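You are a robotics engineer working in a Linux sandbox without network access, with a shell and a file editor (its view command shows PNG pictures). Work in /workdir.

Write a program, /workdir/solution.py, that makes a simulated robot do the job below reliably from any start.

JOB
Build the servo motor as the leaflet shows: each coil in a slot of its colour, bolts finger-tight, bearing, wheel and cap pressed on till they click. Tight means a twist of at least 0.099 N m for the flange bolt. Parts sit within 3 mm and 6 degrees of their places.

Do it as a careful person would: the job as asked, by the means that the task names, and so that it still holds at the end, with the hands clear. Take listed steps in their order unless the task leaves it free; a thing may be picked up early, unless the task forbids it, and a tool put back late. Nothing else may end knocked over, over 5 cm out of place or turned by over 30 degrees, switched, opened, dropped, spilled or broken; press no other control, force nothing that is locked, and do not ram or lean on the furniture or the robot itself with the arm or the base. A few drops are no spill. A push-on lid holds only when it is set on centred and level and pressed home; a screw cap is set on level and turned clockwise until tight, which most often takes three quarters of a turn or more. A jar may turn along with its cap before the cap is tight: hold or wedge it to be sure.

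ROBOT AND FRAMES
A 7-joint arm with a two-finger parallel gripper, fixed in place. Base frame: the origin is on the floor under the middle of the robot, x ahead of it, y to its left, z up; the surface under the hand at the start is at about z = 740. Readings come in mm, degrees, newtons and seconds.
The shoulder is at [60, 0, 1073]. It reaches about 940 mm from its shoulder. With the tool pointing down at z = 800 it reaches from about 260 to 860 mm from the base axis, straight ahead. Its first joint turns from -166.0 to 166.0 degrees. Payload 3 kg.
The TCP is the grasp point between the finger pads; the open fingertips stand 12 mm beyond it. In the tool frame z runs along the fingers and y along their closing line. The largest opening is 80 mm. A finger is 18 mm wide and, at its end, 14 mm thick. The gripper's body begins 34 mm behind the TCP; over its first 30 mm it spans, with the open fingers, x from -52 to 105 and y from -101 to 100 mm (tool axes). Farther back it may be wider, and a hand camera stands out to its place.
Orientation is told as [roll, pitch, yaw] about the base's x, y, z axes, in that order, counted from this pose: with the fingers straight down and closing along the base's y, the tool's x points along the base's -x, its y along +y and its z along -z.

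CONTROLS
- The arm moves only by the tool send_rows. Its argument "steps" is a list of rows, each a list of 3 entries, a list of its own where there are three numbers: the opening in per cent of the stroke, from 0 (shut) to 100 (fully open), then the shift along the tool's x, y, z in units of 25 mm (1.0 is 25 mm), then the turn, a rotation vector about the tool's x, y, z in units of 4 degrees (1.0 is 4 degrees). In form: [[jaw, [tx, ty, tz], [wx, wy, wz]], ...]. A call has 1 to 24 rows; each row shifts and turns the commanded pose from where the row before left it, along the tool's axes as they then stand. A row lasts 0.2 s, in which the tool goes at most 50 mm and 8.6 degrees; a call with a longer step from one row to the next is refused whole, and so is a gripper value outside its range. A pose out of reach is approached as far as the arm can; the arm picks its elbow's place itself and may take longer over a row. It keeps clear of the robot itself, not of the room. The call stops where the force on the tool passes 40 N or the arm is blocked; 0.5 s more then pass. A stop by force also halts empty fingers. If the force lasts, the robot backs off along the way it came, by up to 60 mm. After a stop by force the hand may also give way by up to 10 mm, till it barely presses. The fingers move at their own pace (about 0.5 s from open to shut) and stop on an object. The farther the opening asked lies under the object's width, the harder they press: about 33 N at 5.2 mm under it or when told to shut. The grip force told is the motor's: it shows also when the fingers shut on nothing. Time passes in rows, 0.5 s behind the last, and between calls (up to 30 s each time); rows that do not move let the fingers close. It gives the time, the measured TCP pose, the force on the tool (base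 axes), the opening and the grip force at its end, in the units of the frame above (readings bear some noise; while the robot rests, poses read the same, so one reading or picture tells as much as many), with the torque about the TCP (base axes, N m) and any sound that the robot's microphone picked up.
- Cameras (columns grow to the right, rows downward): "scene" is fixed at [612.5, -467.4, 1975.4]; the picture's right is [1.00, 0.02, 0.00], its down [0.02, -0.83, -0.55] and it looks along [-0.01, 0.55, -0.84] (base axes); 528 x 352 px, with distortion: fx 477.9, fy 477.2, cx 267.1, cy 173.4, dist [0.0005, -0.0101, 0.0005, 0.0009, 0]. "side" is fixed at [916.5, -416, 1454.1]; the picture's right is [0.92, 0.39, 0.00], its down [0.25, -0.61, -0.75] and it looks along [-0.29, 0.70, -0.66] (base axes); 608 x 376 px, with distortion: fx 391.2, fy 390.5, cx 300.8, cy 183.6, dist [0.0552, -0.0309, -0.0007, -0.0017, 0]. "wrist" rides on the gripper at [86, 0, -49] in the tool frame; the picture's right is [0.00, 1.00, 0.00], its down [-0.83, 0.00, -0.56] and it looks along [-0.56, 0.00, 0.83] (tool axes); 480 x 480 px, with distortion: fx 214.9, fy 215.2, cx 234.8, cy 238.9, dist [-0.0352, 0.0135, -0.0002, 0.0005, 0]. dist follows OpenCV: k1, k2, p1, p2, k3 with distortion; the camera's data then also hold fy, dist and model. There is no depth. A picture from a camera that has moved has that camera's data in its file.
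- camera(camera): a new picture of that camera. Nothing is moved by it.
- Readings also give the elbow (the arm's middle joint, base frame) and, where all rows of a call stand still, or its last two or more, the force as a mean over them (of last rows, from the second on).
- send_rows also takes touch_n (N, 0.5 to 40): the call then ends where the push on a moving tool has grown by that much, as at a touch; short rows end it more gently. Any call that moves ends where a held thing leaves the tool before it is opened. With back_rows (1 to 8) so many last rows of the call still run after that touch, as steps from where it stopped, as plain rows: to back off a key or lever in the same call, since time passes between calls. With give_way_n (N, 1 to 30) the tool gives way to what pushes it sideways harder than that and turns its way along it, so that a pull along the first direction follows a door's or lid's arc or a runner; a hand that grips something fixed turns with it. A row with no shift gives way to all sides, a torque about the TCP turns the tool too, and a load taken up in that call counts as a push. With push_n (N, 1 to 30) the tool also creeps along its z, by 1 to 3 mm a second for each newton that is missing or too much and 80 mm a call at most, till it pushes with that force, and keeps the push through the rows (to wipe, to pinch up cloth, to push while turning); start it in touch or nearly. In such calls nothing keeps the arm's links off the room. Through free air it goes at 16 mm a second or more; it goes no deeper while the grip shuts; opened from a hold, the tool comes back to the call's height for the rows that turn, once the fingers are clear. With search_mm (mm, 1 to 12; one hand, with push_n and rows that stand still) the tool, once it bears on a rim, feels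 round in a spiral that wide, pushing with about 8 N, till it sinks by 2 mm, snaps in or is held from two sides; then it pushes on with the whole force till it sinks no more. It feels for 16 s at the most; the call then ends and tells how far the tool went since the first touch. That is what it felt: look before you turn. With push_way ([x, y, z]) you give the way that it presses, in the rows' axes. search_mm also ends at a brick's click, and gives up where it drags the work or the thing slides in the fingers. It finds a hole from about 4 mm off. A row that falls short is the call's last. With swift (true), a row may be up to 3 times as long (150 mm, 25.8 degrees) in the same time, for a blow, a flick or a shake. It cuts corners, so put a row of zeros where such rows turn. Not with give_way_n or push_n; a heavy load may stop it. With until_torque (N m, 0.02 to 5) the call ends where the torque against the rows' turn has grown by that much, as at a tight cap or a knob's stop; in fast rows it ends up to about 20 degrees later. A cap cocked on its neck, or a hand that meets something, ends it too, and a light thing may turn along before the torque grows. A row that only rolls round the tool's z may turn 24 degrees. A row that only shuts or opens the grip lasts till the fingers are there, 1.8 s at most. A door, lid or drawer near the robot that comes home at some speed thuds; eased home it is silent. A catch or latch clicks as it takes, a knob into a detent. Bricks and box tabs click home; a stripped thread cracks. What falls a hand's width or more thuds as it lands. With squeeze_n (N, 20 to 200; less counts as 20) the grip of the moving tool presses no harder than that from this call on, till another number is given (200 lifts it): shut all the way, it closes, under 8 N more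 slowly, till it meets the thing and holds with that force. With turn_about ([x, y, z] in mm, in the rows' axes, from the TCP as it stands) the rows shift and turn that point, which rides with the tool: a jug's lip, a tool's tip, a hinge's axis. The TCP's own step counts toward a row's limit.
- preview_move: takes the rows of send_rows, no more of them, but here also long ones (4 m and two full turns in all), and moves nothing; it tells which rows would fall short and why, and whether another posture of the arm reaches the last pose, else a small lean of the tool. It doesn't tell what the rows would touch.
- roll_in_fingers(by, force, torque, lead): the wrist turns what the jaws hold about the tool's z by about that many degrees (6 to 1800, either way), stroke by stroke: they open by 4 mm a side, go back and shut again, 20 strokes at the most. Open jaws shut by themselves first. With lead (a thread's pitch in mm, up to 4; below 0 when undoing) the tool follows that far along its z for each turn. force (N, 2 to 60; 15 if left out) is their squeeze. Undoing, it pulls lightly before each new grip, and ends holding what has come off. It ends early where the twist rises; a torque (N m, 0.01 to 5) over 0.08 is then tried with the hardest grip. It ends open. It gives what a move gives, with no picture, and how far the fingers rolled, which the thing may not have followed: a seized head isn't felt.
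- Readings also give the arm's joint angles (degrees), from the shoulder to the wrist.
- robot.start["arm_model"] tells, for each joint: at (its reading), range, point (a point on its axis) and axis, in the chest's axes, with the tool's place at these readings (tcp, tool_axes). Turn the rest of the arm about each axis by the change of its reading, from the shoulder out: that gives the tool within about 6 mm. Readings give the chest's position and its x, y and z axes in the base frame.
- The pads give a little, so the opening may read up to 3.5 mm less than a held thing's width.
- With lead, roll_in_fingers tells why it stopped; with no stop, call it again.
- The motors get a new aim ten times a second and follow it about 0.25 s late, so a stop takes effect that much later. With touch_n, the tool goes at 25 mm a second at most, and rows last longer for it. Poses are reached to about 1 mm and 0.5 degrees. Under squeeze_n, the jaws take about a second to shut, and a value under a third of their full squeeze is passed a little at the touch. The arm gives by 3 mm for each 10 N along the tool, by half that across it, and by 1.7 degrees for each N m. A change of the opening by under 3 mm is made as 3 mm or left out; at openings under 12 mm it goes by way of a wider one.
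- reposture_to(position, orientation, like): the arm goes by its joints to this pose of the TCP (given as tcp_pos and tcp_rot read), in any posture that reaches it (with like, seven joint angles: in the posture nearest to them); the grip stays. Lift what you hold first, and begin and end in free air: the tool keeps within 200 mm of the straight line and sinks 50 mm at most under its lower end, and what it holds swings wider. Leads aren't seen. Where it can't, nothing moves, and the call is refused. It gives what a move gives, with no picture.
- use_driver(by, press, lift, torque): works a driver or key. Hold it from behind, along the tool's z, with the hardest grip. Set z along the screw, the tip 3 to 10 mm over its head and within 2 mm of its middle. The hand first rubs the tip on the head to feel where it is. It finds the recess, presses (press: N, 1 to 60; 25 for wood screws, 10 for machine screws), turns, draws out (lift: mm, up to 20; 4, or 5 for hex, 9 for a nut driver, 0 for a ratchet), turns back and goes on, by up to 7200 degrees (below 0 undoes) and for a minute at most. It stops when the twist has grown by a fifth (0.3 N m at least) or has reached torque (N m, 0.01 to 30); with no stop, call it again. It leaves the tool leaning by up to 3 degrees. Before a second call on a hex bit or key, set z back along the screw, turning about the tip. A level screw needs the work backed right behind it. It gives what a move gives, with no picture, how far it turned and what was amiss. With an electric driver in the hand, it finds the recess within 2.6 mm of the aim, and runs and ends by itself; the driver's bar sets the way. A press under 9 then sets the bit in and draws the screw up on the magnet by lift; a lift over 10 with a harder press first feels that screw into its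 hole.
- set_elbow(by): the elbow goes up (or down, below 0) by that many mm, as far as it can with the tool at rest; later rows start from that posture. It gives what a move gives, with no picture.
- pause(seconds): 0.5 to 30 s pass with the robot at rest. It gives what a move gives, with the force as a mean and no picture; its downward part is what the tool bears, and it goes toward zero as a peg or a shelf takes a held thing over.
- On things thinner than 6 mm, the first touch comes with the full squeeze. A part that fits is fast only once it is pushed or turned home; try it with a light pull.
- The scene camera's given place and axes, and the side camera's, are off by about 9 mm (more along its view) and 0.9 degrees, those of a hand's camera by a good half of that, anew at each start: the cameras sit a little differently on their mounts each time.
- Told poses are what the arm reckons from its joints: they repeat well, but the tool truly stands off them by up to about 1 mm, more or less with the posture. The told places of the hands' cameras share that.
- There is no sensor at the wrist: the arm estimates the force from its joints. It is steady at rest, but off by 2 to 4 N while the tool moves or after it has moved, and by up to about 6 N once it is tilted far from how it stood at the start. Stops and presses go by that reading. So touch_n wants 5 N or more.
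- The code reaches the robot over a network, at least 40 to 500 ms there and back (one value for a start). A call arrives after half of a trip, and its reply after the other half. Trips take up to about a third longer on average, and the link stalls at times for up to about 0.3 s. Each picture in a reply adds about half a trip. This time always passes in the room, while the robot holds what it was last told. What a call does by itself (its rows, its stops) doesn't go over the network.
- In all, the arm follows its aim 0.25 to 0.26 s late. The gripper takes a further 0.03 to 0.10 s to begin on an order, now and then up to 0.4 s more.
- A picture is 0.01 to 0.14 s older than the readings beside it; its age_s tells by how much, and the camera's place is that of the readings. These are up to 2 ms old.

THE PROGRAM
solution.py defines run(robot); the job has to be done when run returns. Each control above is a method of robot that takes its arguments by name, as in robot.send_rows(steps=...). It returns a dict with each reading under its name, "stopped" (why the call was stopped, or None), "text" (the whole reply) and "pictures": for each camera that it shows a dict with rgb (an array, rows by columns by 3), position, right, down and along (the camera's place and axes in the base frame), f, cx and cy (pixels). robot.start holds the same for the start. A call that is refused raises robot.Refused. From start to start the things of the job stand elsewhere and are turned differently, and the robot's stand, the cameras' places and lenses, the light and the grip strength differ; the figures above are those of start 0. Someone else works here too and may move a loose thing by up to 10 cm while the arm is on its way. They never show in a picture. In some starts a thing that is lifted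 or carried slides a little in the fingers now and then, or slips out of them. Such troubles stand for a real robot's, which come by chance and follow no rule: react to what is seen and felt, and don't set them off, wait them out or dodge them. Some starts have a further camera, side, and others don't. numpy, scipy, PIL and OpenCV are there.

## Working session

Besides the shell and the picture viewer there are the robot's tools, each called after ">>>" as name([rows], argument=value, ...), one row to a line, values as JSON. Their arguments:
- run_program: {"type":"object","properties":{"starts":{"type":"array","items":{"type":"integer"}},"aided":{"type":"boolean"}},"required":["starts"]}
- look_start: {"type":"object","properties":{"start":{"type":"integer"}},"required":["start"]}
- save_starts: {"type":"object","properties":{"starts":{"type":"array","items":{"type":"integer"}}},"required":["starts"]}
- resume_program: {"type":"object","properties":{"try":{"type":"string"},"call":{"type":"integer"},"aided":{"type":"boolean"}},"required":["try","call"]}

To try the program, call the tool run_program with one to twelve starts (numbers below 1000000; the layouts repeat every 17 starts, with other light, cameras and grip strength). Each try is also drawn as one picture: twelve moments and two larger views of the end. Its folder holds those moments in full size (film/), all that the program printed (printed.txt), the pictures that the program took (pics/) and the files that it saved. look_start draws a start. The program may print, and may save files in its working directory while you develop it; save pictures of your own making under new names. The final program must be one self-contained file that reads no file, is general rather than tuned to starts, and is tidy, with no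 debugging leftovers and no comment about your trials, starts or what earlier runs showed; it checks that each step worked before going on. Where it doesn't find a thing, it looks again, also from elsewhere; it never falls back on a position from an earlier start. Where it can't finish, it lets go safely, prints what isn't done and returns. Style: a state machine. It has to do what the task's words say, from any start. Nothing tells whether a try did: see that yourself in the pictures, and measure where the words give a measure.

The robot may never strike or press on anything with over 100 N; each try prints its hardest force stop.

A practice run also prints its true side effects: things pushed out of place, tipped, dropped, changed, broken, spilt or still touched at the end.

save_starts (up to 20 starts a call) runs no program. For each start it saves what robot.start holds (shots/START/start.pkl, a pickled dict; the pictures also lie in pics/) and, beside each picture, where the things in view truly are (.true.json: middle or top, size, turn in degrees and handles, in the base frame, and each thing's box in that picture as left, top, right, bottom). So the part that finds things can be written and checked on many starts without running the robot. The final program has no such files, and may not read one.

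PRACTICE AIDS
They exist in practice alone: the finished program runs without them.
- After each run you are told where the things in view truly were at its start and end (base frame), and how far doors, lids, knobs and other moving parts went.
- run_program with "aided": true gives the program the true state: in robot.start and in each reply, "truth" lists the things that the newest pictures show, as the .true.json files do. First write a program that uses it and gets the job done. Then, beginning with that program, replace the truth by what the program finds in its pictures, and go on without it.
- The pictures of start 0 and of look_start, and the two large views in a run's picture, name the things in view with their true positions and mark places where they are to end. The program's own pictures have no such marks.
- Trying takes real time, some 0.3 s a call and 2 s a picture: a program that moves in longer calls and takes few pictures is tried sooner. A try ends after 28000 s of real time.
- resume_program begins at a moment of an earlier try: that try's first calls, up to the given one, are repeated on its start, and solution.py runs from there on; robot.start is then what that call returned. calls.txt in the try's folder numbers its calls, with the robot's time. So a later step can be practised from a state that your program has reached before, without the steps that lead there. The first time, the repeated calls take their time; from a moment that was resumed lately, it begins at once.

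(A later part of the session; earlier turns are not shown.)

```bash
cd /workdir && sed -n 1,520p lib.py
```

```text
"""Builds the servo motor of the leaflet.

The hand camera surveys the bench and every thing on it is fitted with a solid model. Each part is then looked at
closely, gripped in a way that is clear of its neighbours both there and at the motor, measured again in the fingers,
fitted by feel and checked. Lengths are in mm, angles in degrees, forces in N, and poses are 4 x 4 matrices.
"""
import contextlib
import functools
import itertools
from collections import Counter, namedtuple

import cv2
import numpy as np
from scipy import ndimage
from scipy.optimize import least_squares, linear_sum_assignment
from scipy.spatial.transform import Rotation

TABLE = 740.0
X, Y, Z = np.eye(3)


# ----------------------------------------------------------------------------------------------------------- geometry

def pose(axes=np.eye(3), place=(0, 0, 0)):
    axes, place = np.asarray(axes, float), np.asarray(place, float)
    out = np.zeros(np.broadcast_shapes(axes.shape[:-2], place.shape[:-1]) + (4, 4))
    out[..., :3, :3], out[..., :3, 3], out[..., 3, 3] = axes, place, 1
    return out


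def shift(*place):
    return pose(place=place[0] if len(place) == 1 else place)


def rotation(vector):
    vector = np.array(vector, float)
    return Rotation.from_rotvec(vector.reshape(-1, 3), degrees=True).as_matrix().reshape(vector.shape[:-1] + (3, 3))


def rotation_vector(axes):
    return Rotation.from_matrix(axes.reshape(-1, 3, 3)).as_rotvec(degrees=True).reshape(axes.shape[:-2] + (3,))


def turn(axis, angle):
    return pose(rotation(np.multiply.outer(angle, axis)))


def inverse(a):
    return np.linalg.inv(a)


def carry(a, points):
    """Points (N x 3) moved by a pose, or by each of a stack of poses."""
    return points @ a[..., :3, :3].swapaxes(-1, -2) + a[..., None, :3, 3]


def length(v):
    return np.linalg.norm(v, axis=-1)


def unit(v):
    return v / np.maximum(length(v), 1e-9)[..., None]


def heading(angle):
    angle = np.radians(angle)
    return np.stack([np.cos(angle), np.sin(angle), 0 * angle], -1)


def bearing_of(v):
    return np.degrees(np.arctan2(v[..., 1], v[..., 0]))


def angle_between(a, b):
    return np.degrees(np.arccos(np.clip((unit(a) * unit(b)).sum(-1), -1, 1)))


def wrap(angle, period=360):
    return (angle + period / 2) % period - period / 2


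def difference(a, b):
    """The shift and the turn, in base axes, that lead from pose a to pose b."""
    return b[..., :3, 3] - a[..., :3, 3], rotation_vector(b[..., :3, :3] @ a[..., :3, :3].swapaxes(-1, -2))


def nudge(a, move, spin):
    return pose(rotation(spin) @ a[..., :3, :3], a[..., :3, 3] + move)


def line(a, b, step=45.0, angle=8.0):
    """Poses along the straight way from a (left out) to b."""
    move, spin = difference(a, b)
    count = int(max(1, np.ceil(length(move) / step), np.ceil(length(spin) / angle)))
    share = np.arange(1, count + 1)[:, None] / count
    return nudge(a, share * move, share * spin)


def grid(*axes):
    return np.stack(np.meshgrid(*axes, indexing='ij'), -1).reshape(-1, len(axes)).astype(float)


def spread(low, high, step):
    """The middles of equal cells, none longer than step, between low and high."""
    count = max(1, int(np.ceil((high - low) / step)))
    return low + (np.arange(count) + 0.5) * (high - low) / count


DOWN = pose(np.diag([-1.0, 1.0, -1.0]))


# --------------------------------------------------------------------------------------------------------- kinematics

class Kinematics:
    """The arm's joints, for whole stacks of postures at once."""

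    def __init__(self, start):
        model = start['arm_model']
        chest = pose(np.transpose(start['chest axes']), start['chest position'])
        self.zero = np.array(model['at'])
        self.low, self.high = np.transpose(model['range'])
        self.points = carry(chest, np.array(model['point']))
        self.axes = unit(np.array(model['axis'])) @ chest[:3, :3].T
        self.tool = chest @ pose(np.transpose(model['tool_axes']), model['tcp'])
        self.shoulder = self.points[0]

    def forward(self, q):
        """The tool's poses, and a point on each joint's axis with its direction."""
        turns = rotation((q - self.zero)[..., None] * self.axes)
        links = pose(turns, self.points - (turns @ self.points[..., None])[..., 0])
        for i in range(1, 7):
            links[:, i] = links[:, i - 1] @ links[:, i]
        axes = links[..., :3, :3]
        points = (axes @ self.points[..., None])[..., 0] + links[..., :3, 3]
        return links[:, 6] @ self.tool, points, (axes @ self.axes[..., None])[..., 0]

    def slack(self, q):
        """How far each posture is from the nearest end of a joint's range."""
        return np.minimum(q - self.low, self.high - q).min(-1)

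    def stretch(self, q):
        """A cost for postures in which the elbow is nearly straight."""
        return np.where(q[:, 3] > 45, 4 * np.exp((45 - q[:, 3]) / 10), np.inf)

    def guess(self, goals):
        """Elbow-up postures that face the goals."""
        out = goals[:, :3, 3] - 150 * goals[:, :3, 2] - self.shoulder
        q = np.tile([0.0, 20, 0, 100, 0, 60, 0], (len(goals), 1))
        q[:, 0] = bearing_of(out)
        middle = (self.low[6] + self.high[6]) / 2
        yaw = np.degrees(np.arctan2(-goals[:, 0, 1] - goals[:, 1, 0], goals[:, 1, 1] - goals[:, 0, 0]))
        q[:, 6] = middle + wrap(q[:, 0] - yaw - middle)
        return np.clip(q, self.low + 5, self.high - 5)

    def solve(self, goals, q=None, settle=True, rounds=40):
        """Postures for the goals, and whether they reach them. Settling keeps the elbow up and the joints in range."""
        q = self.guess(goals) if q is None else np.array(np.broadcast_to(q, (len(goals), 7)), float)
        for i in range(rounds + 1):
            tool, points, axes = self.forward(q)
            move, spin = difference(tool, goals)
            error = np.concatenate([np.degrees(move / 300), spin], 1)
            reached = length(error) < 0.3
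            if i == rounds or (reached.all() and not settle):
                return q, reached
            jacobian = np.concatenate([np.cross(axes, tool[:, None, :3, 3] - points) / 300, axes], 2).swapaxes(1, 2)
            pull = np.zeros_like(q)
            if settle and i < rounds - 8:
                pull = np.maximum(self.low + 20 - q, 0) - np.maximum(q - self.high + 20, 0)
                pull[:, 2] -= 0.4 * q[:, 2]
            error -= (jacobian @ pull[..., None])[..., 0]
            gram = jacobian @ jacobian.swapaxes(1, 2) + 5e-4 * np.eye(6)
            step = pull + (jacobian.swapaxes(1, 2) @ np.linalg.solve(gram, error[..., None]))[..., 0]
            step *= np.minimum(1, 20 / np.maximum(abs(step).max(1, keepdims=True), 1e-9))
            q = np.clip(q + step, self.low + 1, self.high - 1)


# ------------------------------------------------------------------------------------------------------------- solids

RED, YELLOW, BLUE, COPPER, CREAM, GREY, DARK, LOOSE, MIRROR, MAT = range(10)
COLOUR_NAMES = {RED: 'red', YELLOW: 'yellow', BLUE: 'blue'}


def crossing(start, speed, low, high):
    """When straight flights enter and leave the space between two levels."""
    speed = np.where(abs(speed) < 1e-9, 1e-9, speed)
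    a, b = (low - start) / speed, (high - start) / speed
    return np.minimum(a, b), np.maximum(a, b)


class Round:
    """An upright cylinder or tube. Its rims count as visible edges where 'rims' names them (t: top, b: bottom)."""

    def __init__(self, outer, bottom, top, colour, inner=0.0, at=(0, 0), rims='tb'):
        self.outer, self.inner, self.bottom, self.top = outer, inner, bottom, top
        self.colour, self.at, self.rims = colour, np.array([at[0], at[1], 0.0]), rims

    def distance(self, p):
        radius = np.hypot(p[..., 0] - self.at[0], p[..., 1] - self.at[1])
        side = np.maximum(radius - self.outer, self.inner - radius) if self.inner else radius - self.outer
        return np.maximum(side, np.maximum(self.bottom - p[..., 2], p[..., 2] - self.top))

    def cast(self, eye, rays):
        start = eye - self.at
        a = rays[:, 0] ** 2 + rays[:, 1] ** 2 + 1e-12
        middle = -(rays[:, :2] @ start[:2]) / a
        miss = start[:2] @ start[:2] - a * middle ** 2
        half, bore = (np.sqrt(np.maximum(r * r - miss, 0) / a) for r in (self.outer, self.inner))
        enter, leave = crossing(start[2], rays[:, 2], self.bottom, self.top)
        enter, leave = np.maximum(enter, middle - half), np.minimum(leave, middle + half)
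        enter = np.where(abs(enter - middle) < bore, middle + bore, enter)
        return np.where((enter < leave) & (leave > 0), enter, np.inf)

    def circle(self, radius, level, step):
        out = heading(spread(0, 360, min(30, np.degrees(step / radius))))
        return self.at + radius * out + level * Z, out

    def edges(self, step):
        for level, way in [(self.top, 1)] * ('t' in self.rims) + [(self.bottom, -1)] * ('b' in self.rims):
            for radius, side in [(self.outer, 1)] + [(self.inner, -1)] * (self.inner > 0):
                points, out = self.circle(radius, level, step)
                yield points, np.cross(Z, out), side * out + way * Z

    def outline(self, eye, step):
        to_eye = (eye - self.at) * [1, 1, 0]
        if self.rims and length(to_eye) > self.outer:
            levels = spread(self.bottom, self.top, step)[:, None] * Z
            for side in (-1, 1):
                out = heading(bearing_of(to_eye) + side * np.degrees(np.arccos(self.outer / length(to_eye))))
                yield self.at + self.outer * out + levels, Z + 0 * levels, out + 0 * levels

    def faces(self, step):
        for level in spread(self.bottom, self.top, step):
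            yield self.circle(self.outer, level, step)
        for radius in spread(self.inner, self.outer, step):
            for level, way in ((self.top, Z), (self.bottom, -Z)):
                points, _ = self.circle(radius, level, step)
                yield points, way + 0 * points


class Prism:
    """An upright convex prism, its corners given anticlockwise."""

    def __init__(self, corners, bottom, top, colour, rims='tb'):
        self.corners = np.c_[np.array(corners, float), np.zeros(len(corners))]
        self.sides = np.roll(self.corners, -1, 0) - self.corners
        self.normals = unit(np.cross(self.sides, Z))
        self.offsets = (self.normals * self.corners).sum(1)
        self.bottom, self.top, self.colour, self.rims = bottom, top, colour, rims

    def distance(self, p):
        out = np.maximum(self.bottom - p[..., 2], p[..., 2] - self.top)
        for normal, offset in zip(self.normals, self.offsets):
            out = np.maximum(out, p[..., 0] * normal[0] + p[..., 1] * normal[1] - offset)
        return out

    def cast(self, eye, rays):
        enter, leave = crossing(eye[2], rays[:, 2], self.bottom, self.top)
        a, b = crossing(self.normals @ eye, rays @ self.normals.T, -1e6, self.offsets)
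        enter, leave = np.maximum(enter, a.max(1)), np.minimum(leave, b.min(1))
        return np.where((enter < leave) & (leave > 0), enter, np.inf)

    def along(self, i, step):
        return self.corners[i] + spread(0, 1, step / length(self.sides[i]))[:, None] * self.sides[i]

    def edges(self, step):
        levels = spread(self.bottom, self.top, step)[:, None] * Z
        for i in range(len(self.corners) if self.rims else 0):
            points = self.along(i, step)
            for level, way in [(self.top, 1)] * ('t' in self.rims) + [(self.bottom, -1)] * ('b' in self.rims):
                yield points + level * Z, unit(self.sides[i]) + 0 * points, self.normals[i] + way * Z + 0 * points
            yield self.corners[i] + levels, Z + 0 * levels, self.normals[i] + self.normals[i - 1] + 0 * levels

    def outline(self, eye, step):
        return ()

    def faces(self, step):
        for i, normal in enumerate(self.normals):
            points = (self.along(i, step) + spread(self.bottom, self.top, step)[:, None, None] * Z).reshape(-1, 3)
            yield points, normal + 0 * points
        low, high = self.corners.min(0), self.corners.max(0)
        cells = grid(spread(low[0], high[0], step), spread(low[1], high[1], step), [0])
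        cells = cells[(cells @ self.normals.T < self.offsets).all(1)]
        yield cells + self.top * Z, Z + 0 * cells
        yield cells + self.bottom * Z, -Z + 0 * cells


def block(x0, x1, y0, y1, bottom, top, colour, rims='tb'):
    return Prism([(x0, y0), (x1, y0), (x1, y1), (x0, y1)], bottom, top, colour, rims)


def wedge(x0, x1, half0, half1, bottom, top, colour, rims='tb'):
    return Prism([(x0, -half0), (x1, -half1), (x1, half1), (x0, half0)], bottom, top, colour, rims)


def joined(groups):
    return [np.concatenate(column) for column in zip(*groups)]


class Model:
    """The shape and the colours of one kind of thing, upright on its foot. It looks the same turned by 'period'.

    A plain shape matches pictures more easily than others, so its matches have less weight.
    """

    def __init__(self, name, pieces, period, step, shiny=False, weight=1.0):
        self.name, self.pieces, self.period, self.step, self.weight = name, pieces, period, step, weight
        points, normals, colours = joined((p, n, np.full(len(p), piece.colour))
                                          for piece in pieces for p, n in piece.faces(1.6 * step))
        colours[shiny & (normals[:, 2] == 0)] = MIRROR
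        bare = self.distance(points + 0.3 * normals) > 0.1
        self.points, self.normals, self.colours = points[bare], normals[bare], colours[bare]
        edges = joined(edge for piece in pieces for edge in piece.edges(step))
        bare = self.distance(edges[0] + 0.3 * edges[2]) > 0.1
        self.edges = [column[bare] for column in edges]
        self.shell = np.concatenate([self.points, self.edges[0]])
        self.middle = (self.shell.min(0) + self.shell.max(0)) / 2
        self.radius = length(self.shell - self.middle).max()
        self.height = self.shell[:, 2].max()

    def distance(self, p):
        out = self.pieces[0].distance(p)
        for piece in self.pieces[1:]:
            out = np.minimum(out, piece.distance(p))
        return out

    def cast(self, eye, rays):
        return np.min([piece.cast(eye, rays) for piece in self.pieces], 0)

    def contours(self, eye):
        """Points of all edges and outlines, their directions, and the way out of the solid at each."""
        return joined([self.edges] + [edge for piece in self.pieces for edge in piece.outline(eye, self.step)])


class Thing:
    """A model at a pose in the room, and how well pictures have borne that out."""

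    def __init__(self, model, at, score=0.0):
        self.model, self.pose, self.score = model, at, score

    @property
    def middle(self):
        return self.pose[:3, :3] @ self.model.middle + self.pose[:3, 3]

    @property
    def tilt(self):
        return angle_between(self.pose[:3, 2], Z)

    def distance(self, points, within=30.0):
        """How far points are from the solid; all that is farther than 'within' counts as that far."""
        out = np.full(points.shape[:-1], within)
        offset = points - self.middle
        near = np.einsum('...i,...i', offset, offset) < (self.model.radius + within) ** 2
        if near.any():
            out[near] = np.minimum(within, self.model.distance(carry(inverse(self.pose), points[near])))
        return out

    def cast(self, eye, rays):
        """How far rays of unit length go till they meet the solid."""
        out = np.full(len(rays), np.inf)
        offset = self.middle - eye
        near = offset @ offset - np.maximum(rays @ offset, 0) ** 2 < self.model.radius ** 2
        if near.any():
            axes = self.pose[:3, :3]
            out[near] = self.model.cast((eye - self.pose[:3, 3]) @ axes, rays[near] @ axes)
        return out


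def turns_of(model):
    """The turns about its axis that leave a model as it is."""
    return turn(Z, np.arange(0, 360, model.period or 15))


def aligned(model, at, near):
    """Of the poses that make no difference to a model, the one that is turned most like another."""
    local = at[:3, :3].T @ near[:3, :3]
    angle = np.degrees(np.arctan2(local[1, 0] - local[0, 1], local[0, 0] + local[1, 1]))
    return at @ turn(Z, angle - wrap(angle, model.period) if model.period else angle)


def levelled(thing):
    """The pose of a thing; a round one that does not stand upright is turned till its y is level."""
    if thing.model.period or thing.tilt < 8:
        return thing.pose
    return thing.pose @ turn(Z, bearing_of(thing.pose[2, :3]))


def gaps(points, things, within):
    """How far points are from the nearest of the things, up to a limit."""
    out = np.full(points.shape[:-1], within)
    if points.size:
        low, high = points.reshape(-1, 3).min(0), points.reshape(-1, 3).max(0)
        for thing in things:
            if length(np.clip(thing.middle, low, high) - thing.middle) < thing.model.radius + within:
                out = np.minimum(out, thing.distance(points, within))
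    return out


# ----------------------------------------------------------------------------------------------------------- the hand

CAMERA_MOUNT = pose(np.transpose([[0, 1, 0], [-0.8269, 0, -0.5623], [-0.5623, 0, 0.8269]]), (86, 0, -48))
FINGERTIP = 12.0
FINGER_SECTIONS = np.array([[12, 9, 0, 14], [-8, 9, 0, 17], [-22, 10.5, 8, 26], [-35, 10.5, 0, 26]])
"""A finger's cross-sections: level, half width, and how far its inner and outer faces are behind the pad."""


def finger_corners(opening, side):
    return np.array([[[x, side * (opening / 2 + y), level] for x, y in
                      ((-half, inner), (half, inner), (half, outer), (-half, outer))]
                     for level, half, inner, outer in FINGER_SECTIONS])


def hand_outlines(opening):
    """The corners of the convex pieces of the hand that show in its camera's pictures."""
    yield grid([-18, 20], [-101, 101], [-34, -45])
    for side in (-1, 1):
        corners = finger_corners(opening, side)
        for i in range(len(corners) - 1):
            yield corners[i:i + 2].reshape(-1, 3)


def skin(corners, step):
    """Points all over a box-like piece, which is given by its corners as a 2 x 2 x 2 block."""
    corners = np.reshape(corners, (2, 2, 2, 3)).astype(float)
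    counts = [np.ceil(length(np.diff(corners, axis=axis)).max() / step) + 1 for axis in range(3)]
    lattice = ndimage.zoom(corners, np.r_[np.divide(counts, 2), 1], order=1, mode='nearest')
    outside = np.ones(lattice.shape[:3], bool)
    outside[1:-1, 1:-1, 1:-1] = False
    return lattice[outside]


def bar(profile, half, step):
    return skin([[x, y, z] for x, z in profile for y in (-half, half)], step)


FINGER_POINTS = np.concatenate([skin(finger_corners(0, side)[i:i + 2, [0, 1, 3, 2]], step)
                                for side in (-1, 1) for i, step in enumerate((3.4, 6, 7))])
FINGER_WAYS = np.repeat([-Y, Y], len(FINGER_POINTS) // 2, 0)
PALM_POINTS = np.concatenate([bar([(-18, -34), (18, -34), (-25, -95), (25, -95)], 101, 11),
                              bar([(-52, -45), (-28, -45), (-52, -82), (-28, -82)], 18, 10),
                              bar([(76, -62), (97, -49), (90, -82), (108, -68)], 14, 10),
                              bar([(25, -82), (78, -64), (30, -100), (86, -80)], 14, 14)])
WRIST_BALLS = np.array([[0, 0, -135, 52], [0, -70, -132, 42], [0, 75, -125, 32], [0, 0, -190, 50], [0, 0, -245, 50.0]])
FOREARM_BALLS = np.array([[0, 0, 53], [0, 75, 54], [-80, 85, 45], [-160, 50, 56], [-240, 0, 62], [-330, 0, 68.0]])
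"""Balls that fill the forearm: how far each is from the wrist along the fifth and the sixth axis, and its radius."""


def finger_points(opening):
    return FINGER_POINTS + np.multiply.outer(np.divide(opening, 2), FINGER_WAYS)


# --------------------------------------------------------------------------------------------------------- the things

LUG_RADIUS = 65.7
LUG_PLACES = LUG_RADIUS * heading(np.arange(45, 360, 90))


def coil_model(colour):
    pieces = [wedge(-7.5, 4, 8, 12.3, 3, 53, COPPER), wedge(4, 10.5, 13.2, 15.5, 45, 61, colour)]
    pieces += [wedge(-10.5, -7.5, 8.3, 9.1, *span) for span in ((0, 10, colour), (10, 45, MIRROR), (45, 56, colour))]
    pieces += [wedge(4, 10.5, 13.2, 15.5, *span) for span in ((0, 10, colour), (10, 45, MIRROR))]
    return Model(COLOUR_NAMES[colour] + ' coil', pieces, 360, 2.0)


COILS = {colour: coil_model(colour) for colour in COLOUR_NAMES}
RING = Model('busbar ring', [Round(40.5, 0, 13.5, LOOSE, 27)], 0, 3.0, weight=0.68)
ROTOR = Model('rotor', [Round(6, 0, 46, GREY), Round(15.8, 33.5, 43, GREY), Round(25, 46, 81, GREY),
                        Round(8, 81, 108, GREY), Round(6, 108, 127, GREY), Round(4, 127, 141, GREY)],
              0, 2.5, shiny=True)
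BEARING = Model('bearing', [Round(15.8, 0, 9.5, GREY, 13), Round(13, 0, 9.4, DARK, 9, rims=''),
                            Round(9, 0, 9.5, GREY, 6.2)], 0, 1.8, shiny=True)
REAR = Model('rear housing', [Round(56.3, 0, 37, GREY, rims='t'), Round(62, 0, 30, GREY, 50, rims=''),
                              Round(22, 37, 52, GREY, 6.5)]
             + [Round(9, 0, 37, GREY, 4.5, at) for at in LUG_PLACES], 90, 3.0)
BOLT = Model('bolt', [Round(3.7, 0, 22, LOOSE), Round(3.7, 22, 47, LOOSE), Round(7.8, 47, 49, LOOSE),
                      Round(6.8, 49, 57, LOOSE)], 0, 1.5)
WHEEL = Model('wheel', [Round(13.9, 0, 8.8, LOOSE, 3.9)], 0, 1.8, weight=0.68)
CAP = Model('cap', [Round(25.9, 0, 32.5, RED), Round(24.3, 32.5, 34.5, RED, rims='t')], 0, 3.0, weight=0.75)

HOUSING = Model('housing', [block(-90, 90, -90, 90, 0, 9, GREY), block(-70, 70, -70, 70, 39, 49, GREY),
                            Round(53.5, 49, 95, GREY, 51, rims='t'), Round(58, 49, 91, GREY, 53, rims=''),
                            Round(62.3, 49, 83, GREY, 57, rims=''), Round(25.5, 49, 60, GREY, 16.5, rims='t'),
                            Round(16.5, 39, 49.5, GREY, 7, rims='t')]
                + [Round(9, 49, 91, GREY, 3.6, at, 't') for at in LUG_PLACES]
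                + [Round(7, 9, 54, GREY, at=at, rims='') for at in grid([-60, 60], [-60, 60])]
                + [Round(7, 9, 15, GREY, at=at, rims='t') for at in grid([-80, 80], [-80, 80])], 90, 4.0)
MOTOR = Model('finished motor', [Round(75, 49, 148, GREY), Round(10, 148, 160, GREY)], 0, 8.0)
TRAY = Model('tray', [block(-107, 107, -99.5, 99.5, 0, 3.5, GREY, 'b')]
             + [block(*wall, 0, 11.5, GREY, 't') for wall in ((-107, 107, -99.5, -97), (-107, 107, 97, 99.5),
                                                            (-107, -104.5, -99, 99), (104.5, 107, -99, 99))], 180, 5.0)
RACK = Model('rack', [block(-92, 92, -16, 16, 0, 3, CREAM)], 180, 4.0)
POST = Model('rack post', [Round(11, 0, 29.5, CREAM, 4.2, rims='t')], 0, 2.5)
STAND = Model('rotor stand', [block(-34, 34, -34, 34, 0, 3, CREAM), Round(22, 3, 39, CREAM, 6.75, rims='t')], 90, 3.0)
LEAFLET = Model('leaflet', [Prism([(0, 5), (1, 5), (156, 275), (155, 275)], 0, 420, CREAM),
                            Prism([(1, 0), (200, 0), (158, 273)], 0, 420, MIRROR, rims='')], 360, 7.0)


# ----------------------------------------------------------------------------------------------------------- pictures

MAT_TINT = np.array([0.82, 1.0, 0.87])


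def ramp(value, low, high):
    return np.clip((value - low) / (high - low), 0, 1)


def balanced(rgb):
    """A picture without its colour cast, judged by the green mat of the bench."""
    pixels = cv2.blur(rgb, (5, 5))[::4, ::4].reshape(-1, 3).astype(np.float32)
    greenness = (pixels[:, 1] > 50) * (pixels[:, 1] / (pixels[:, ::2].max(1) + 0.01) - 1)
    green = pixels[greenness > max(0.03, 0.55 * np.percentile(greenness, 96))]
    if len(green) < 0.04 * len(pixels):
        return rgb
    gains = MAT_TINT / np.median(green / green[:, 1:2], 0)
    return np.minimum(rgb * (gains / gains.min()), 255).astype(np.uint8)


def classify(rgb):
    """How well each pixel goes with each of the colours, from 0 to 1."""
    hue, strength, light = cv2.split(cv2.cvtColor(rgb.astype(np.float32), cv2.COLOR_RGB2HSV))
```

```bash
cd /workdir && sed -n 520,1020p lib.py
```

```text
    def near(middle, half, soft):
        return ramp(abs(wrap(hue - middle)), half + soft, half)

    chroma = strength * light
    vivid = ramp(strength, 0.25, 0.4) * ramp(chroma, 10, 25)
    mat = near(140, 40, 15) * ramp(strength, 0.07, 0.16) * ramp(chroma, 4, 10)
    grey = (1 - mat) * (1 - vivid)
    layers = [near(358, 10, 8) * vivid, near(52, 12, 8) * vivid, near(218, 17, 12) * vivid,
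              near(22, 13, 10) * vivid + 0.6 * grey * ramp(light, 50, 25), grey * ramp(light, 70, 130), grey,
              grey * ramp(light, 170, 90), 1 - mat, 1 - 0.3 * mat - 0.5 * vivid * (1 - mat), mat]
    return (255 * np.minimum(np.stack(layers, -1), 1)).astype(np.uint8)


def slopes(rgb, blur):
    """Per pixel: the products xx, xy and yy of the colour slopes, summed over the channels."""
    image = cv2.GaussianBlur(np.sqrt(rgb.astype(np.float32) + 4), (0, 0), blur)
    gx, gy = cv2.Scharr(image, -1, 1, 0) / 32, cv2.Scharr(image, -1, 0, 1) / 32
    return np.stack([np.einsum('ijk,ijk->ij', a, b) for a, b in ((gx, gx), (gx, gy), (gy, gy))], -1)


def sample(image, pixels):
    flat = pixels.reshape(-1, 2).astype(np.float32)
    table = np.resize(flat, (-(-len(flat) // 256), 256, 2))
    values = cv2.remap(image, table, None, cv2.INTER_LINEAR).reshape((-1,) + image.shape[2:])
    return values[:len(flat)].reshape(pixels.shape[:-1] + image.shape[2:])


class View:
    """A picture without its lens distortion, and where it was taken from."""

    def __init__(self, picture, tool=None, opening=0.0):
        self.lens = np.array([[picture['f'], 0, picture['cx']], [0, picture.get('fy', picture['f']), picture['cy']],
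                              [0, 0, 1.0]])
        self.size = picture['rgb'].shape[1::-1]
        maps = cv2.initUndistortRectifyMap(self.lens, np.array(picture.get('dist', [0.0] * 5)), None, self.lens,
                                           self.size, cv2.CV_32FC1)
        self.rgb = cv2.remap(balanced(np.ascontiguousarray(picture['rgb'])), *maps, cv2.INTER_CUBIC)
        self.frame = cv2.remap(np.ones(self.rgb.shape[:2], np.uint8), *maps, cv2.INTER_NEAREST)
        self.camera = pose(np.c_[picture['right'], picture['down'], picture['along']], picture['position'])
        self.tool, self.opening, self.clear = tool, opening, self.frame

    def mount(self, on_tool):
        """Sets where the camera rides on the tool, and blanks out the hand."""
        self.camera, clear = self.tool @ on_tool, self.frame.copy()
        for corners in hand_outlines(self.opening):
            cv2.fillConvexPoly(clear, cv2.convexHull(self.project(carry(self.tool, corners))[0].astype(np.int32)), 0)
        self.clear = cv2.erode(clear, np.ones((5, 5), np.uint8), borderValue=0)

    @property
    def eye(self):
        return self.camera[:3, 3]

    def features(self):
        return classify(cv2.GaussianBlur(self.rgb, (0, 0), 0.6)), slopes(self.rgb, 0.55)

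    def project(self, points):
        local = (points - self.eye) @ (self.camera[:3, :3] @ self.lens.T)
        return local[..., :2] / np.maximum(local[..., 2:], 1), local[..., 2]

    def rays(self, pixels):
        return unit(np.c_[pixels, np.ones(len(pixels))] @ inverse(self.lens).T @ self.camera[:3, :3].T)

    def covers(self, points):
        pixels, depth = self.project(points)
        column, row = np.clip(pixels.round(), 0, np.subtract(self.size, 1)).astype(int).T
        return (depth > 20) & (self.clear[row, column] > 0)

    def sees(self, points, things):
        """Which of the points are in the picture with none of the things in front of them."""
        seen = self.covers(points)
        for thing in things:
            offsets = points[seen] - self.eye
            seen[seen] = thing.cast(self.eye, unit(offsets)) > length(offsets)
        return seen


def landmark_pairs(views):
    """Spots that two views have in common: rows of both views' numbers and both rays, in camera axes."""
    finder = cv2.SIFT_create(nfeatures=1200, contrastThreshold=0.012, enable_precise_upscale=True)
    spots, rows = [], []
    for view in views:
        keys, codes = finder.detectAndCompute(cv2.cvtColor(view.rgb, cv2.COLOR_RGB2GRAY), view.clear)
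        spots.append((np.array([(*key.pt, 1) for key in keys]) @ inverse(view.lens).T, codes))
    for i, (rays, codes) in enumerate(spots):
        for j, (other_rays, other_codes) in enumerate(spots[:i]):
            if length(views[i].eye - views[j].eye) < 450 and min(len(rays), len(other_rays)) > 1:
                rows += [(i, j, *rays[best.queryIdx], *other_rays[best.trainIdx])
                         for best, second in cv2.BFMatcher().knnMatch(codes, other_codes, k=2)
                         if best.distance < 0.72 * second.distance]
    return np.array(rows)


class Calibration:
    """Finds how the camera truly sits on the hand, and mounts the views accordingly."""

    def __init__(self, views):
        self.views, self.pairs, self.change = views, landmark_pairs(views), np.zeros(9)
        self.tools = np.array([view.tool for view in views])
        for limit, scale in ((12, 2.0), (3, 0.5), (1.5, 0.3)):
            self.solve(limit, scale, lambda change: [])

    @staticmethod
    def mount_for(change):
        return nudge(CAMERA_MOUNT, change[:3], change[3:6])

    @property
    def mount(self):
        return self.mount_for(self.change)

    def misses(self, change):
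        """By how many pixels the two rays to each common spot miss each other."""
        one, two = (self.tools @ self.mount_for(change))[self.pairs[:, :2].T.astype(int)]
        a, b = (one[:, :3, :3] @ self.pairs[:, 2:5, None])[..., 0], (two[:, :3, :3] @ self.pairs[:, 5:, None])[..., 0]
        base = two[:, :3, 3] - one[:, :3, 3]
        slope_a = (np.cross(base, b)[:, None] @ one[:, :3, :2])[:, 0]
        slope_b = (np.cross(base, a)[:, None] @ two[:, :3, :2])[:, 0]
        return self.views[0].lens[0, 0] * (np.cross(base, b) * a).sum(1) / np.hypot(length(slope_a), length(slope_b))

    def solve(self, limit, scale, more):
        good, firmness = abs(self.misses(self.change)) < limit, np.array([0.2] * 3 + [0.5] * 3 + [0.01] * 3)
        self.change = least_squares(lambda change: np.r_[self.misses(change)[good], more(change), firmness * change],
                                    self.change, loss='soft_l1', f_scale=scale).x
        for view in self.views:
            view.mount(self.mount)

    def anchor(self, thing, views, others):
        """Hones the mount, and with it the place of a thing that stands on the bench, on that thing's edges."""
        standing = shift(*thing.pose[:2, 3], TABLE) @ turn(Z, bearing_of(thing.pose[:3, 0]))

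        def place(change):
            return standing @ shift(*change[6:8], 0) @ turn(Z, change[8])

        def offsets(change):
            out = []
            for view, points, pixels, across, weights in marks:
                seen = carry(inverse(view.tool @ self.mount_for(change)) @ place(change), points) @ view.lens.T
                out.append(weights * ((seen[:, :2] / seen[:, 2:] - pixels) * across).sum(1))
            return np.concatenate(out)

        for window in (1.5, 1.3, 1, 1):
            marks = []
            for view in views:
                points, ways = visible_contours(thing, view, others)
                there = carry(thing.pose, points)
                across, found, contrast, extent = nearest_edges(view, there, ways @ thing.pose[:3, :3].T, window)
                pixels = view.project(there)[0] + found[:, None] * across
                marks.append((view, points, pixels, across, contrast * extent))
            self.solve(1.5, 0.3, offsets)
            thing.pose = place(self.change)


# ------------------------------------------------------------------------------------------------ fitting the models

def visible_contours(thing, view, others):
    points, ways, outs = thing.model.contours(carry(inverse(thing.pose), view.eye[None])[0])
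    seen = view.sees(carry(thing.pose, points + 0.3 * outs), [thing, *others])
    return points[seen], ways[seen]


def visible_faces(thing, view, others):
    """Which of a thing's surface points show in a view, and how many pixels each stands for."""
    model = thing.model
    points, normals = carry(thing.pose, model.points), model.normals @ thing.pose[:3, :3].T
    facing = (unit(view.eye - points) * normals).sum(1)
    seen = np.flatnonzero(facing > 0.1)
    seen = seen[view.sees(points[seen] + 0.2 * normals[seen], [thing, *others])]
    return seen, facing[seen] * (1.4 * model.step * view.lens[0, 0] / view.project(points[seen])[1]) ** 2


def contrast_across(view, pixels, across):
    xx, xy, yy = np.moveaxis(sample(view.features()[1], pixels), -1, 0)
    nx, ny = across[..., 0], across[..., 1]
    return np.sqrt(np.maximum((xx - yy) * (nx * nx - ny * ny) + 4 * xy * nx * ny, 0))


def grope(thing, views, others, doubt, axes=np.eye(3), rounds=5, tries=120):
    """Tries poses at random around a thing's own, ever nearer to the best, for its colours and edges to agree."""
    random, model = np.random.default_rng(0), thing.model
    centre, start, change, width = shift(model.middle), thing.pose, np.zeros(6), np.array(doubt, float)
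    for i in range(rounds):
        if i % 3 == 0:
            probes = []
            for view in views:
                faces, areas = visible_faces(thing, view, others)
                edges, ways = visible_contours(thing, view, others)
                if len(faces) > 4 and len(edges) > 4:
                    faces, some = random.choice(faces, 60, p=areas / areas.sum()), random.choice(len(edges), 90)
                    ends = view.project(carry(thing.pose, np.stack([edges[some], edges[some] + ways[some]])))[0]
                    probes.append((view, np.r_[model.points[faces], edges[some]], model.colours[faces],
                                   unit(ends[1] - ends[0]) @ [[0, 1], [-1, 0]], np.sqrt(areas.sum())))
            if not probes:
                return
        changes = change + width * random.normal(size=(tries, 6)) * (np.arange(tries) > 0)[:, None]
        poses = nudge(start @ centre, changes[:, :3] @ axes.T, changes[:, 3:] @ axes.T) @ inverse(centre)
        merit = -0.004 * ((changes / doubt) ** 2).sum(1)
        for view, points, colours, across, size in probes:
            pixels = view.project(carry(poses, points))[0]
            column, row = np.clip(pixels[:, :60].round(), 0, np.subtract(view.size, 1)).astype(int).transpose(2, 0, 1)
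            agree = view.features()[0][row, column, colours].mean(1) / 255
            agree += ramp(contrast_across(view, pixels[:, 60:], across), 0.1, 0.8).mean(1)
            merit += agree * size / sum(probe[4] for probe in probes)
        best = np.argsort(merit)[::-1][:tries // 12]
        change = np.average(changes[best], 0, np.arange(len(best), 0, -1) ** 2)
        width = 0.25 * width + 0.7 * changes[best].std(0)
        thing.pose = nudge(start @ centre, axes @ change[:3], axes @ change[3:]) @ inverse(centre)


def nearest_edges(view, points, ways, window):
    """For model edges in the room: their normals in the picture, the way in pixels to a like edge, and its contrast."""
    pixels, depth = view.project(points)
    along = view.project(points + ways)[0] - pixels
    across = unit(along) @ [[0, 1], [-1, 0]]
    step = max(0.5, window / 4)
    offsets = np.arange(-np.ceil(2 * window / step) - 1, np.ceil(2 * window / step) + 2) * step
    contrast = contrast_across(view, pixels[:, None] + offsets[:, None] * across[:, None], across[:, None])
    before, middle, after = contrast[:, :-2], contrast[:, 1:-1], contrast[:, 2:]
    merit = (middle >= before) * (middle > after) * middle / (middle + 0.7) * np.exp(-offsets[1:-1] ** 2 / window ** 2)
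    best = np.arange(len(points)), merit.argmax(1)
    bend = np.maximum(2 * middle[best] - before[best] - after[best], 1e-6)
    found = offsets[1:-1][best[1]] + step * np.clip((after[best] - before[best]) / (2 * bend), -0.5, 0.5)
    extent = np.minimum(length(along) * depth / view.lens[0, 0], 1)
    return across, found, ramp(middle[best], 0.12, 0.7) * (merit[best] > 0), extent


def edge_equations(thing, view, contours, window):
    """How edges move in the picture with a shift and a turn of the thing, how far they should, and their weights."""
    points, ways = carry(thing.pose, contours[0]), contours[1] @ thing.pose[:3, :3].T
    across, found, contrast, extent = nearest_edges(view, points, ways, window)
    local = (points - view.eye) @ view.camera[:3, :3]
    scale = view.lens[0, 0] / local[:, 2:]
    slope = scale * np.c_[across, -(across * local[:, :2]).sum(1) / local[:, 2]] @ view.camera[:3, :3].T
    rows = np.c_[slope, np.radians(np.cross(points - thing.middle, slope))]
    share = np.minimum(thing.model.step * scale[:, 0] * extent / 6, 1)
    return rows, found, share * contrast / (0.4 ** 2 + 0.1 * window ** 2 + found ** 2)


def fit(thing, views, others, doubt, windows=(2, 1.3, 1, 1), axes=np.eye(3), prior=None):
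    """Moves a thing till its edges lie on those in the views, and gives how sure its pose is then.

    'doubt' tells how far it may be from the prior pose: in shifts along the given axes and in turns about them.
    """
    frame = np.kron(np.eye(2), axes)
    firmness = frame @ np.diag(1 / np.square(doubt, dtype=float)) @ frame.T
    prior, centre = thing.pose if prior is None else prior, shift(thing.model.middle)
    for i, window in enumerate(windows):
        if i % 2 == 0:
            contours = [visible_contours(thing, view, others) for view in views]
        normal, right = firmness.copy(), firmness @ np.concatenate(difference(thing.pose @ centre, prior @ centre))
        for view, seen in zip(views, contours):
            if len(seen[0]) > 5:
                rows, found, weights = edge_equations(thing, view, seen, window)
                normal += rows.T @ (weights[:, None] * rows)
                right += rows.T @ (weights * found)
        change = np.linalg.solve(normal, right)
        thing.pose = nudge(thing.pose @ centre, change[:3], change[3:]) @ inverse(centre)
    return np.sqrt(np.diag(frame.T @ inverse(normal) @ frame))


def agreement(thing, view, others):
    """How well a view bears a thing out, in its edges and in its colours, and how many pixels of it show there."""
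    model, axes = thing.model, thing.pose[:3, :3]
    (seen, areas), contours = visible_faces(thing, view, others), visible_contours(thing, view, others)
    if len(seen) < 5 or len(contours[0]) < 5:
        return 0.0, 0.0, 0.0
    pixels, depth = view.project(carry(thing.pose, model.points[seen]))
    colours = sample(view.features()[0], pixels)[np.arange(len(pixels)), model.colours[seen]] / 255
    parts = [(colours * areas)[part].sum() / areas[part].sum()
             for part in (model.colours[seen] == colour for colour in set(model.colours[seen]))
             if areas[part].sum() > 0.08 * areas.sum()]
    _, found, contrast, extent = nearest_edges(view, carry(thing.pose, contours[0]), contours[1] @ axes.T, 1.0)
    edges = np.average(contrast * np.exp(-(found / (0.9 + 40 / depth.mean())) ** 2), weights=extent + 1e-6)
    return edges, np.exp(np.log(np.add(parts, 0.05) / 1.05).mean()), areas.sum()


def rate(thing, views, others):
    """How well the views bear a thing out, from 0 to 1; None where they do not show its place."""
    edges, colours, areas = np.transpose([agreement(thing, view, others) for view in views] or [(0, 0, 0)])
    return thing.model.weight * np.average(edges * colours, weights=areas) if areas.sum() > 40 else None


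def best_views(thing, views, others, count=6):
    """The views that show most of a thing."""
    points = carry(thing.pose, thing.model.shell[::max(1, len(thing.model.shell) // 40)])
    worth = [view.sees(points, others).mean() ** 2 / length(view.eye - thing.middle) for view in views]
    return [views[i] for i in np.argsort(worth)[::-1][:count] if worth[i] > 0.08 * max(worth)]


# ---------------------------------------------------------------------------------------------------------- searching

CELL, LEVEL, LEVELS, EDGE_WAYS = 2.0, 3.0, 37, 6
CHANNELS = MAT + 1 + EDGE_WAYS


class Stack:
    """The views laid over each other on level planes above the bench.

    What truly lies on a plane shows sharp there. Each cell holds its colours and its edges, by direction.
    """

    def __init__(self, views, things, frame, sides):
        self.frame = frame @ shift(-sides[0] / 2, -sides[1] / 2, 0)
        self.size = int(sides[0] / CELL), int(sides[1] / CELL)
        self.cells = np.zeros((LEVELS, self.size[1], self.size[0], CHANNELS), np.uint8)
        self.filled, self.sources = set(), []
        places = carry(self.frame, grid(spread(0, sides[0], 20), spread(0, sides[1], 20), [0]))
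        for view in views:
            if view.covers(places).any():
                rays = view.rays(grid(np.arange(0, view.size[1], 2), np.arange(0, view.size[0], 2))[:, ::-1] + 0.5)
                reach = np.min([thing.cast(view.eye, rays) for thing in things] + [np.full(len(rays), 1e4)], 0)
                floor, weight = (cv2.resize(values.reshape(view.size[1] // 2, -1).astype(np.float32), view.size,
                                            interpolation=cv2.INTER_NEAREST)
                                 for values in (view.eye[2] + reach * rays[:, 2], np.maximum(-rays[:, 2], 0) ** 4))
                for thing in things:
                    for pixel in view.project(carry(thing.pose, visible_contours(thing, view, things)[0]))[0]:
                        cv2.circle(weight, pixel.round().astype(int), 2, 0, -1)
                weight *= view.clear * (300 / max(view.eye[2] - TABLE, 100)) ** 2
                self.sources.append((view, floor, np.dstack([view.rgb * weight[..., None], weight])))

    def level(self, k):
        if k not in self.filled:
            self.filled.add(k)
            origin, total = self.frame[:3, 3] + k * LEVEL * Z, np.zeros((*self.size[::-1], 4), np.float32)
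            for view, floor, image in self.sources:
                if view.eye[2] > origin[2] + 20:
                    warp = view.lens @ view.camera[:3, :3].T @ np.c_[CELL * self.frame[:3, :2], origin - view.eye]
                    shown = cv2.copyTo(image, (floor < origin[2] + 2.5).view(np.uint8))
                    total += cv2.warpPerspective(shown, warp, self.size, flags=cv2.INTER_LINEAR | cv2.WARP_INVERSE_MAP)
            mean, known = total[..., :3] / (total[..., 3:] + 1e-6), total[..., 3:] > 0.01
            xx, xy, yy = cv2.split(cv2.GaussianBlur(slopes(mean, 0.5), (0, 0), 0.6))
            edges = [np.sqrt(np.maximum((yy - xx) * np.cos(2 * a) - 2 * xy * np.sin(2 * a), 0))
                     for a in np.arange(EDGE_WAYS, dtype=np.float32) * np.pi / EDGE_WAYS]
            inside = cv2.erode(known.view(np.uint8), np.ones((5, 5), np.uint8))[..., None]
            self.cells[k, ..., :MAT + 1] = classify(mean) * known
            self.cells[k, ..., MAT + 1:] = 255 * ramp(np.dstack(edges), 0.1, 0.9) * inside
        return self.cells[k]

    def places(self, mask):
        return carry(self.frame, CELL * np.argwhere(mask)[:, ::-1] @ np.eye(2, 3))

    def share(self, channel, points):
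        """How much of a channel shows at points on the bench."""
        return sample(self.level(0)[..., channel], carry(inverse(self.frame), points)[:, :2] / CELL).mean() / 255

    def offsets(self, points, channels):
        steps = np.round(points / [CELL, CELL, LEVEL]).astype(np.int32)
        return ((steps[..., 2] * self.size[1] + steps[..., 1]) * self.size[0] + steps[..., 0]) * CHANNELS + channels

    def search(self, model, ups, seeds):
        """Yields the likeliest poses of a model that rests on one of the seeds with one of its 'ups' pointing up."""
        poses, points, channels = templates(model, ups)
        seeds = carry(inverse(self.frame), seeds)
        for k in np.unique(np.add.outer(np.unique((points[..., 2] / LEVEL).round()), (0, 1, 2, 3))):
            self.level(int(k))
        offsets, starts, flat = self.offsets(points, channels), self.offsets(seeds, 0), self.cells.reshape(-1)

        def total(ways, spots, columns):
            return sum(flat.take(column[ways] + starts[spots], mode='clip').astype(np.int32) for column in columns)

        def leading(sums, keep):
            return np.argpartition(sums, -keep)[-keep:] if len(sums) > keep else np.arange(len(sums))

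        first = [leading(total(way, slice(None), offsets.T[:12]), 200000 // len(poses)) for way in range(len(poses))]
        ways, spots = np.repeat(np.arange(len(poses)), len(first[0])), np.concatenate(first)
        kept = leading(total(ways, spots, offsets.T[:36]), 20000)
        ways, spots = ways[kept], spots[kept]
        sums, out = total(ways, spots, offsets.T), []
        while len(out) < 100 and sums.any():
            i = sums.argmax()
            out.append(Thing(model, self.frame @ shift(seeds[spots[i]]) @ poses[ways[i]]))
            facing = poses[:, :3, 2 if model.period == 0 else 0:3]
            alike = (facing * facing[ways[i]]).sum(1).min(1) > 0.85
            rivals = sum(length(thing.middle - out[-1].middle) < 0.6 * model.radius for thing in out)
            sums[(length(seeds[spots] - seeds[spots[i]]) < 0.5 * model.radius) & (alike[ways] | (rivals >= 5))] = 0
            yield Thing(model, out[-1].pose)


def upright(up):
    """The least turn that brings a direction to point up."""
    axis = np.cross(up, Z)
    return turn(unit(axis) if length(axis) > 1e-6 else X, angle_between(np.array(up, float), Z))


def resting(model, up):
    """The pose of a model that rests on the ground over the origin with one of its directions pointing up."""
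    lean = upright(np.array(up, float))
    return shift(-(lean[:3, :3] @ model.middle) * [1, 1, 0] - Z * carry(lean, model.shell)[:, 2].min()) @ lean


@functools.lru_cache(maxsize=None)
def templates(model, ups):
    """Resting poses of a model over the origin, with points that show from above and the channel that each wants."""
    random, out = np.random.default_rng(0), []
    for up in ups:
        thing = Thing(model, resting(model, up))
        eye, axes = 2000 * Z, thing.pose[:3, :3]

        def showing(points):
            return (thing.cast(eye, unit(points - eye)) > length(points - eye)) & (points[:, 2] < (LEVELS - 4) * LEVEL)

        edges, ways, outs = model.contours(carry(inverse(thing.pose), eye[None])[0])
        edges, ways, faces = carry(thing.pose, edges), ways @ axes.T, carry(thing.pose, model.points)
        sharp = random.choice(np.flatnonzero(showing(edges + 0.3 * outs @ axes.T) & (abs(ways[:, 2]) < 0.8)), 64)
        plain = random.choice(np.flatnonzero(showing(faces + 0.5 * Z) & (model.normals @ axes[2] > 0.3)), 36)
        beside = np.concatenate([edges[sharp] + side * unit(np.cross(ways[sharp], Z)) for side in (-5, 5)])
        beside = random.choice(beside[np.isinf(thing.cast(eye, unit(beside - eye)))], 24)
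        points, order = np.r_[edges[sharp], faces[plain], beside], random.permutation(124)
        period = model.period if abs(up[2]) == 1 else 360
        for yaw in spread(0, period, min(18, np.degrees(4.5 / model.radius))):
            channels = MAT + 1 + np.round((bearing_of(ways[sharp]) + yaw) / 180 * EDGE_WAYS).astype(int) % EDGE_WAYS
            out.append(((turn(Z, yaw) @ thing.pose)[None], carry(turn(Z, yaw), points)[None, order],
                        np.r_[channels, model.colours[plain], [MAT] * 24][None, order]))
    return joined(out)


# ---------------------------------------------------------------------------------------------------------- the bench

def directions(count):
    """Directions spread evenly over all ways."""
    level = spread(-1, 1, 2 / count)
    return heading(137.508 * np.arange(len(level))) * np.sqrt(1 - level ** 2)[:, None] + level[:, None] * Z


def frozen(rows):
    return tuple(tuple(float(v) for v in row) for row in unit(np.array(rows, float)))


STANDING = frozen([Z])
ANYHOW = frozen(directions(110))
LEANING = frozen([(np.sin(a), 0, np.cos(a)) for a in np.radians(np.arange(15, 166, 15))])
RESTS = {HOUSING: [STANDING], TRAY: [STANDING], RACK: [STANDING], POST: [STANDING], STAND: [STANDING],
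         LEAFLET: [frozen([Y])], REAR: [STANDING], RING: [STANDING, LEANING[:3]], BEARING: [STANDING, LEANING[:6]],
         WHEEL: [STANDING, LEANING[:6]], CAP: [frozen([Z, X]), LEANING[:5]],
         ROTOR: [frozen([Z, X, (1, 0, 0.41), (1, 0, -0.36)])],
         BOLT: [frozen([(1, 0, 0.08), -Z]), frozen([(1, 0, -0.3), (1, 0, 0.4)])],
         **{coil: [frozen([Z, X, -X, (0.35, 1, 0), (0.35, -1, 0)]), ANYHOW] for coil in COILS.values()}}
"""For each model, which of its directions may point up: first as it rests by itself, then as it may lean."""
FIXTURES = {HOUSING: 1, LEAFLET: 1, TRAY: 1, RACK: 1, STAND: 1, POST: 4}
AROUND_BOLT = np.r_[grid([0], [-13, 13], spread(0, 44, 8)), grid([0], [-17, 17], [52]), grid([0], [0], [-9, 68])]
BEFORE_LEAFLET = grid([-12], [0], spread(0, 420, 10))
"""Where bare mat shows beside a bolt and the leaflet, but not beside what only looks like them."""
PLAUSIBLE = 0.25
RANGE, REACH = 1080.0, 980.0


def overlap(thing, others):
    """The share of a thing that lies within any of the others or under the bench's top."""
    points = carry(thing.pose, thing.model.points - 1.5 * thing.model.normals)
    return np.any([other.distance(points, 1.0) < 0 for other in others] + [points[:, 2] < TABLE - 3], 0).mean()


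def is_reversed(cap, views):
    """Whether a cap's dark hollow shows at the end that was taken for its top, or its top at the other end."""
    votes = 0.0
    for view, (level, side) in itertools.product(views, ((0, -1), (CAP.height, 1))):
        rings = [carry(cap.pose, radius * heading(spread(0, 360, 10)) + level * Z) for radius in (18, 23.5)]
        facing = side * unit(view.eye - rings[1].mean(0)) @ cap.pose[:3, 2]
        if facing > 0.2 and view.covers(rings[1]).all():
            inner, rim = (np.median(sample(view.rgb, view.project(ring)[0])[:, 0]) + 1.0 for ring in rings)
            votes += side * facing * (inner / rim - 0.78)
    return votes < 0


class Bench:
    """What stands where."""

    def __init__(self, base):
        self.base, self.fixed, self.loose, self.fitted = base, [], [], []
        self.outline, self.bare, self.mistakes = None, None, []

    def the(self, model):
        return next((thing for thing in self.things() if thing.model is model), None)

    def things(self, *but):
        return [thing for thing in self.fixed + self.fitted + self.loose if thing not in but]

    def margin(self, points):
        """How far points are inside the bench's edge."""
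        return -self.outline.distance(points * [1, 1, 0])

    @staticmethod
    def ground(places, things):
        """The places, set on top of whichever of the things stands there."""
        eye = places.mean(0) + 1e5 * Z
        rays, out = unit(places * [1, 1, 0] + TABLE * Z - eye), places * [1, 1, 0] + TABLE * Z
        for thing in things:
            out[:, 2] = np.maximum(out[:, 2], eye[2] + rays[:, 2] * thing.cast(eye, rays))
        return out

    def trace_outline(self, views):
        stack = Stack(views, [], shift(self.base), (2 * RANGE, 2 * RANGE))
        green = ndimage.binary_opening(stack.level(0)[..., MAT] > 64, np.ones((5, 5)))
        patches, _ = ndimage.label(ndimage.distance_transform_edt(~green) * CELL < 40)
        patch = green & (patches == np.bincount(patches[green]).argmax())
        self.bare = stack.places((ndimage.distance_transform_edt(patch) * CELL > 40)
                                 & (np.indices(patch.shape) % 8 == 0).all(0))
        mat = stack.places(patch)
        mat = mat[length(mat - self.base) < RANGE, :2].astype(np.float32)
        self.outline = Prism(cv2.approxPolyDP(cv2.convexHull(mat), 4, True)[:, 0], -1e4, 1e4, MAT)
```

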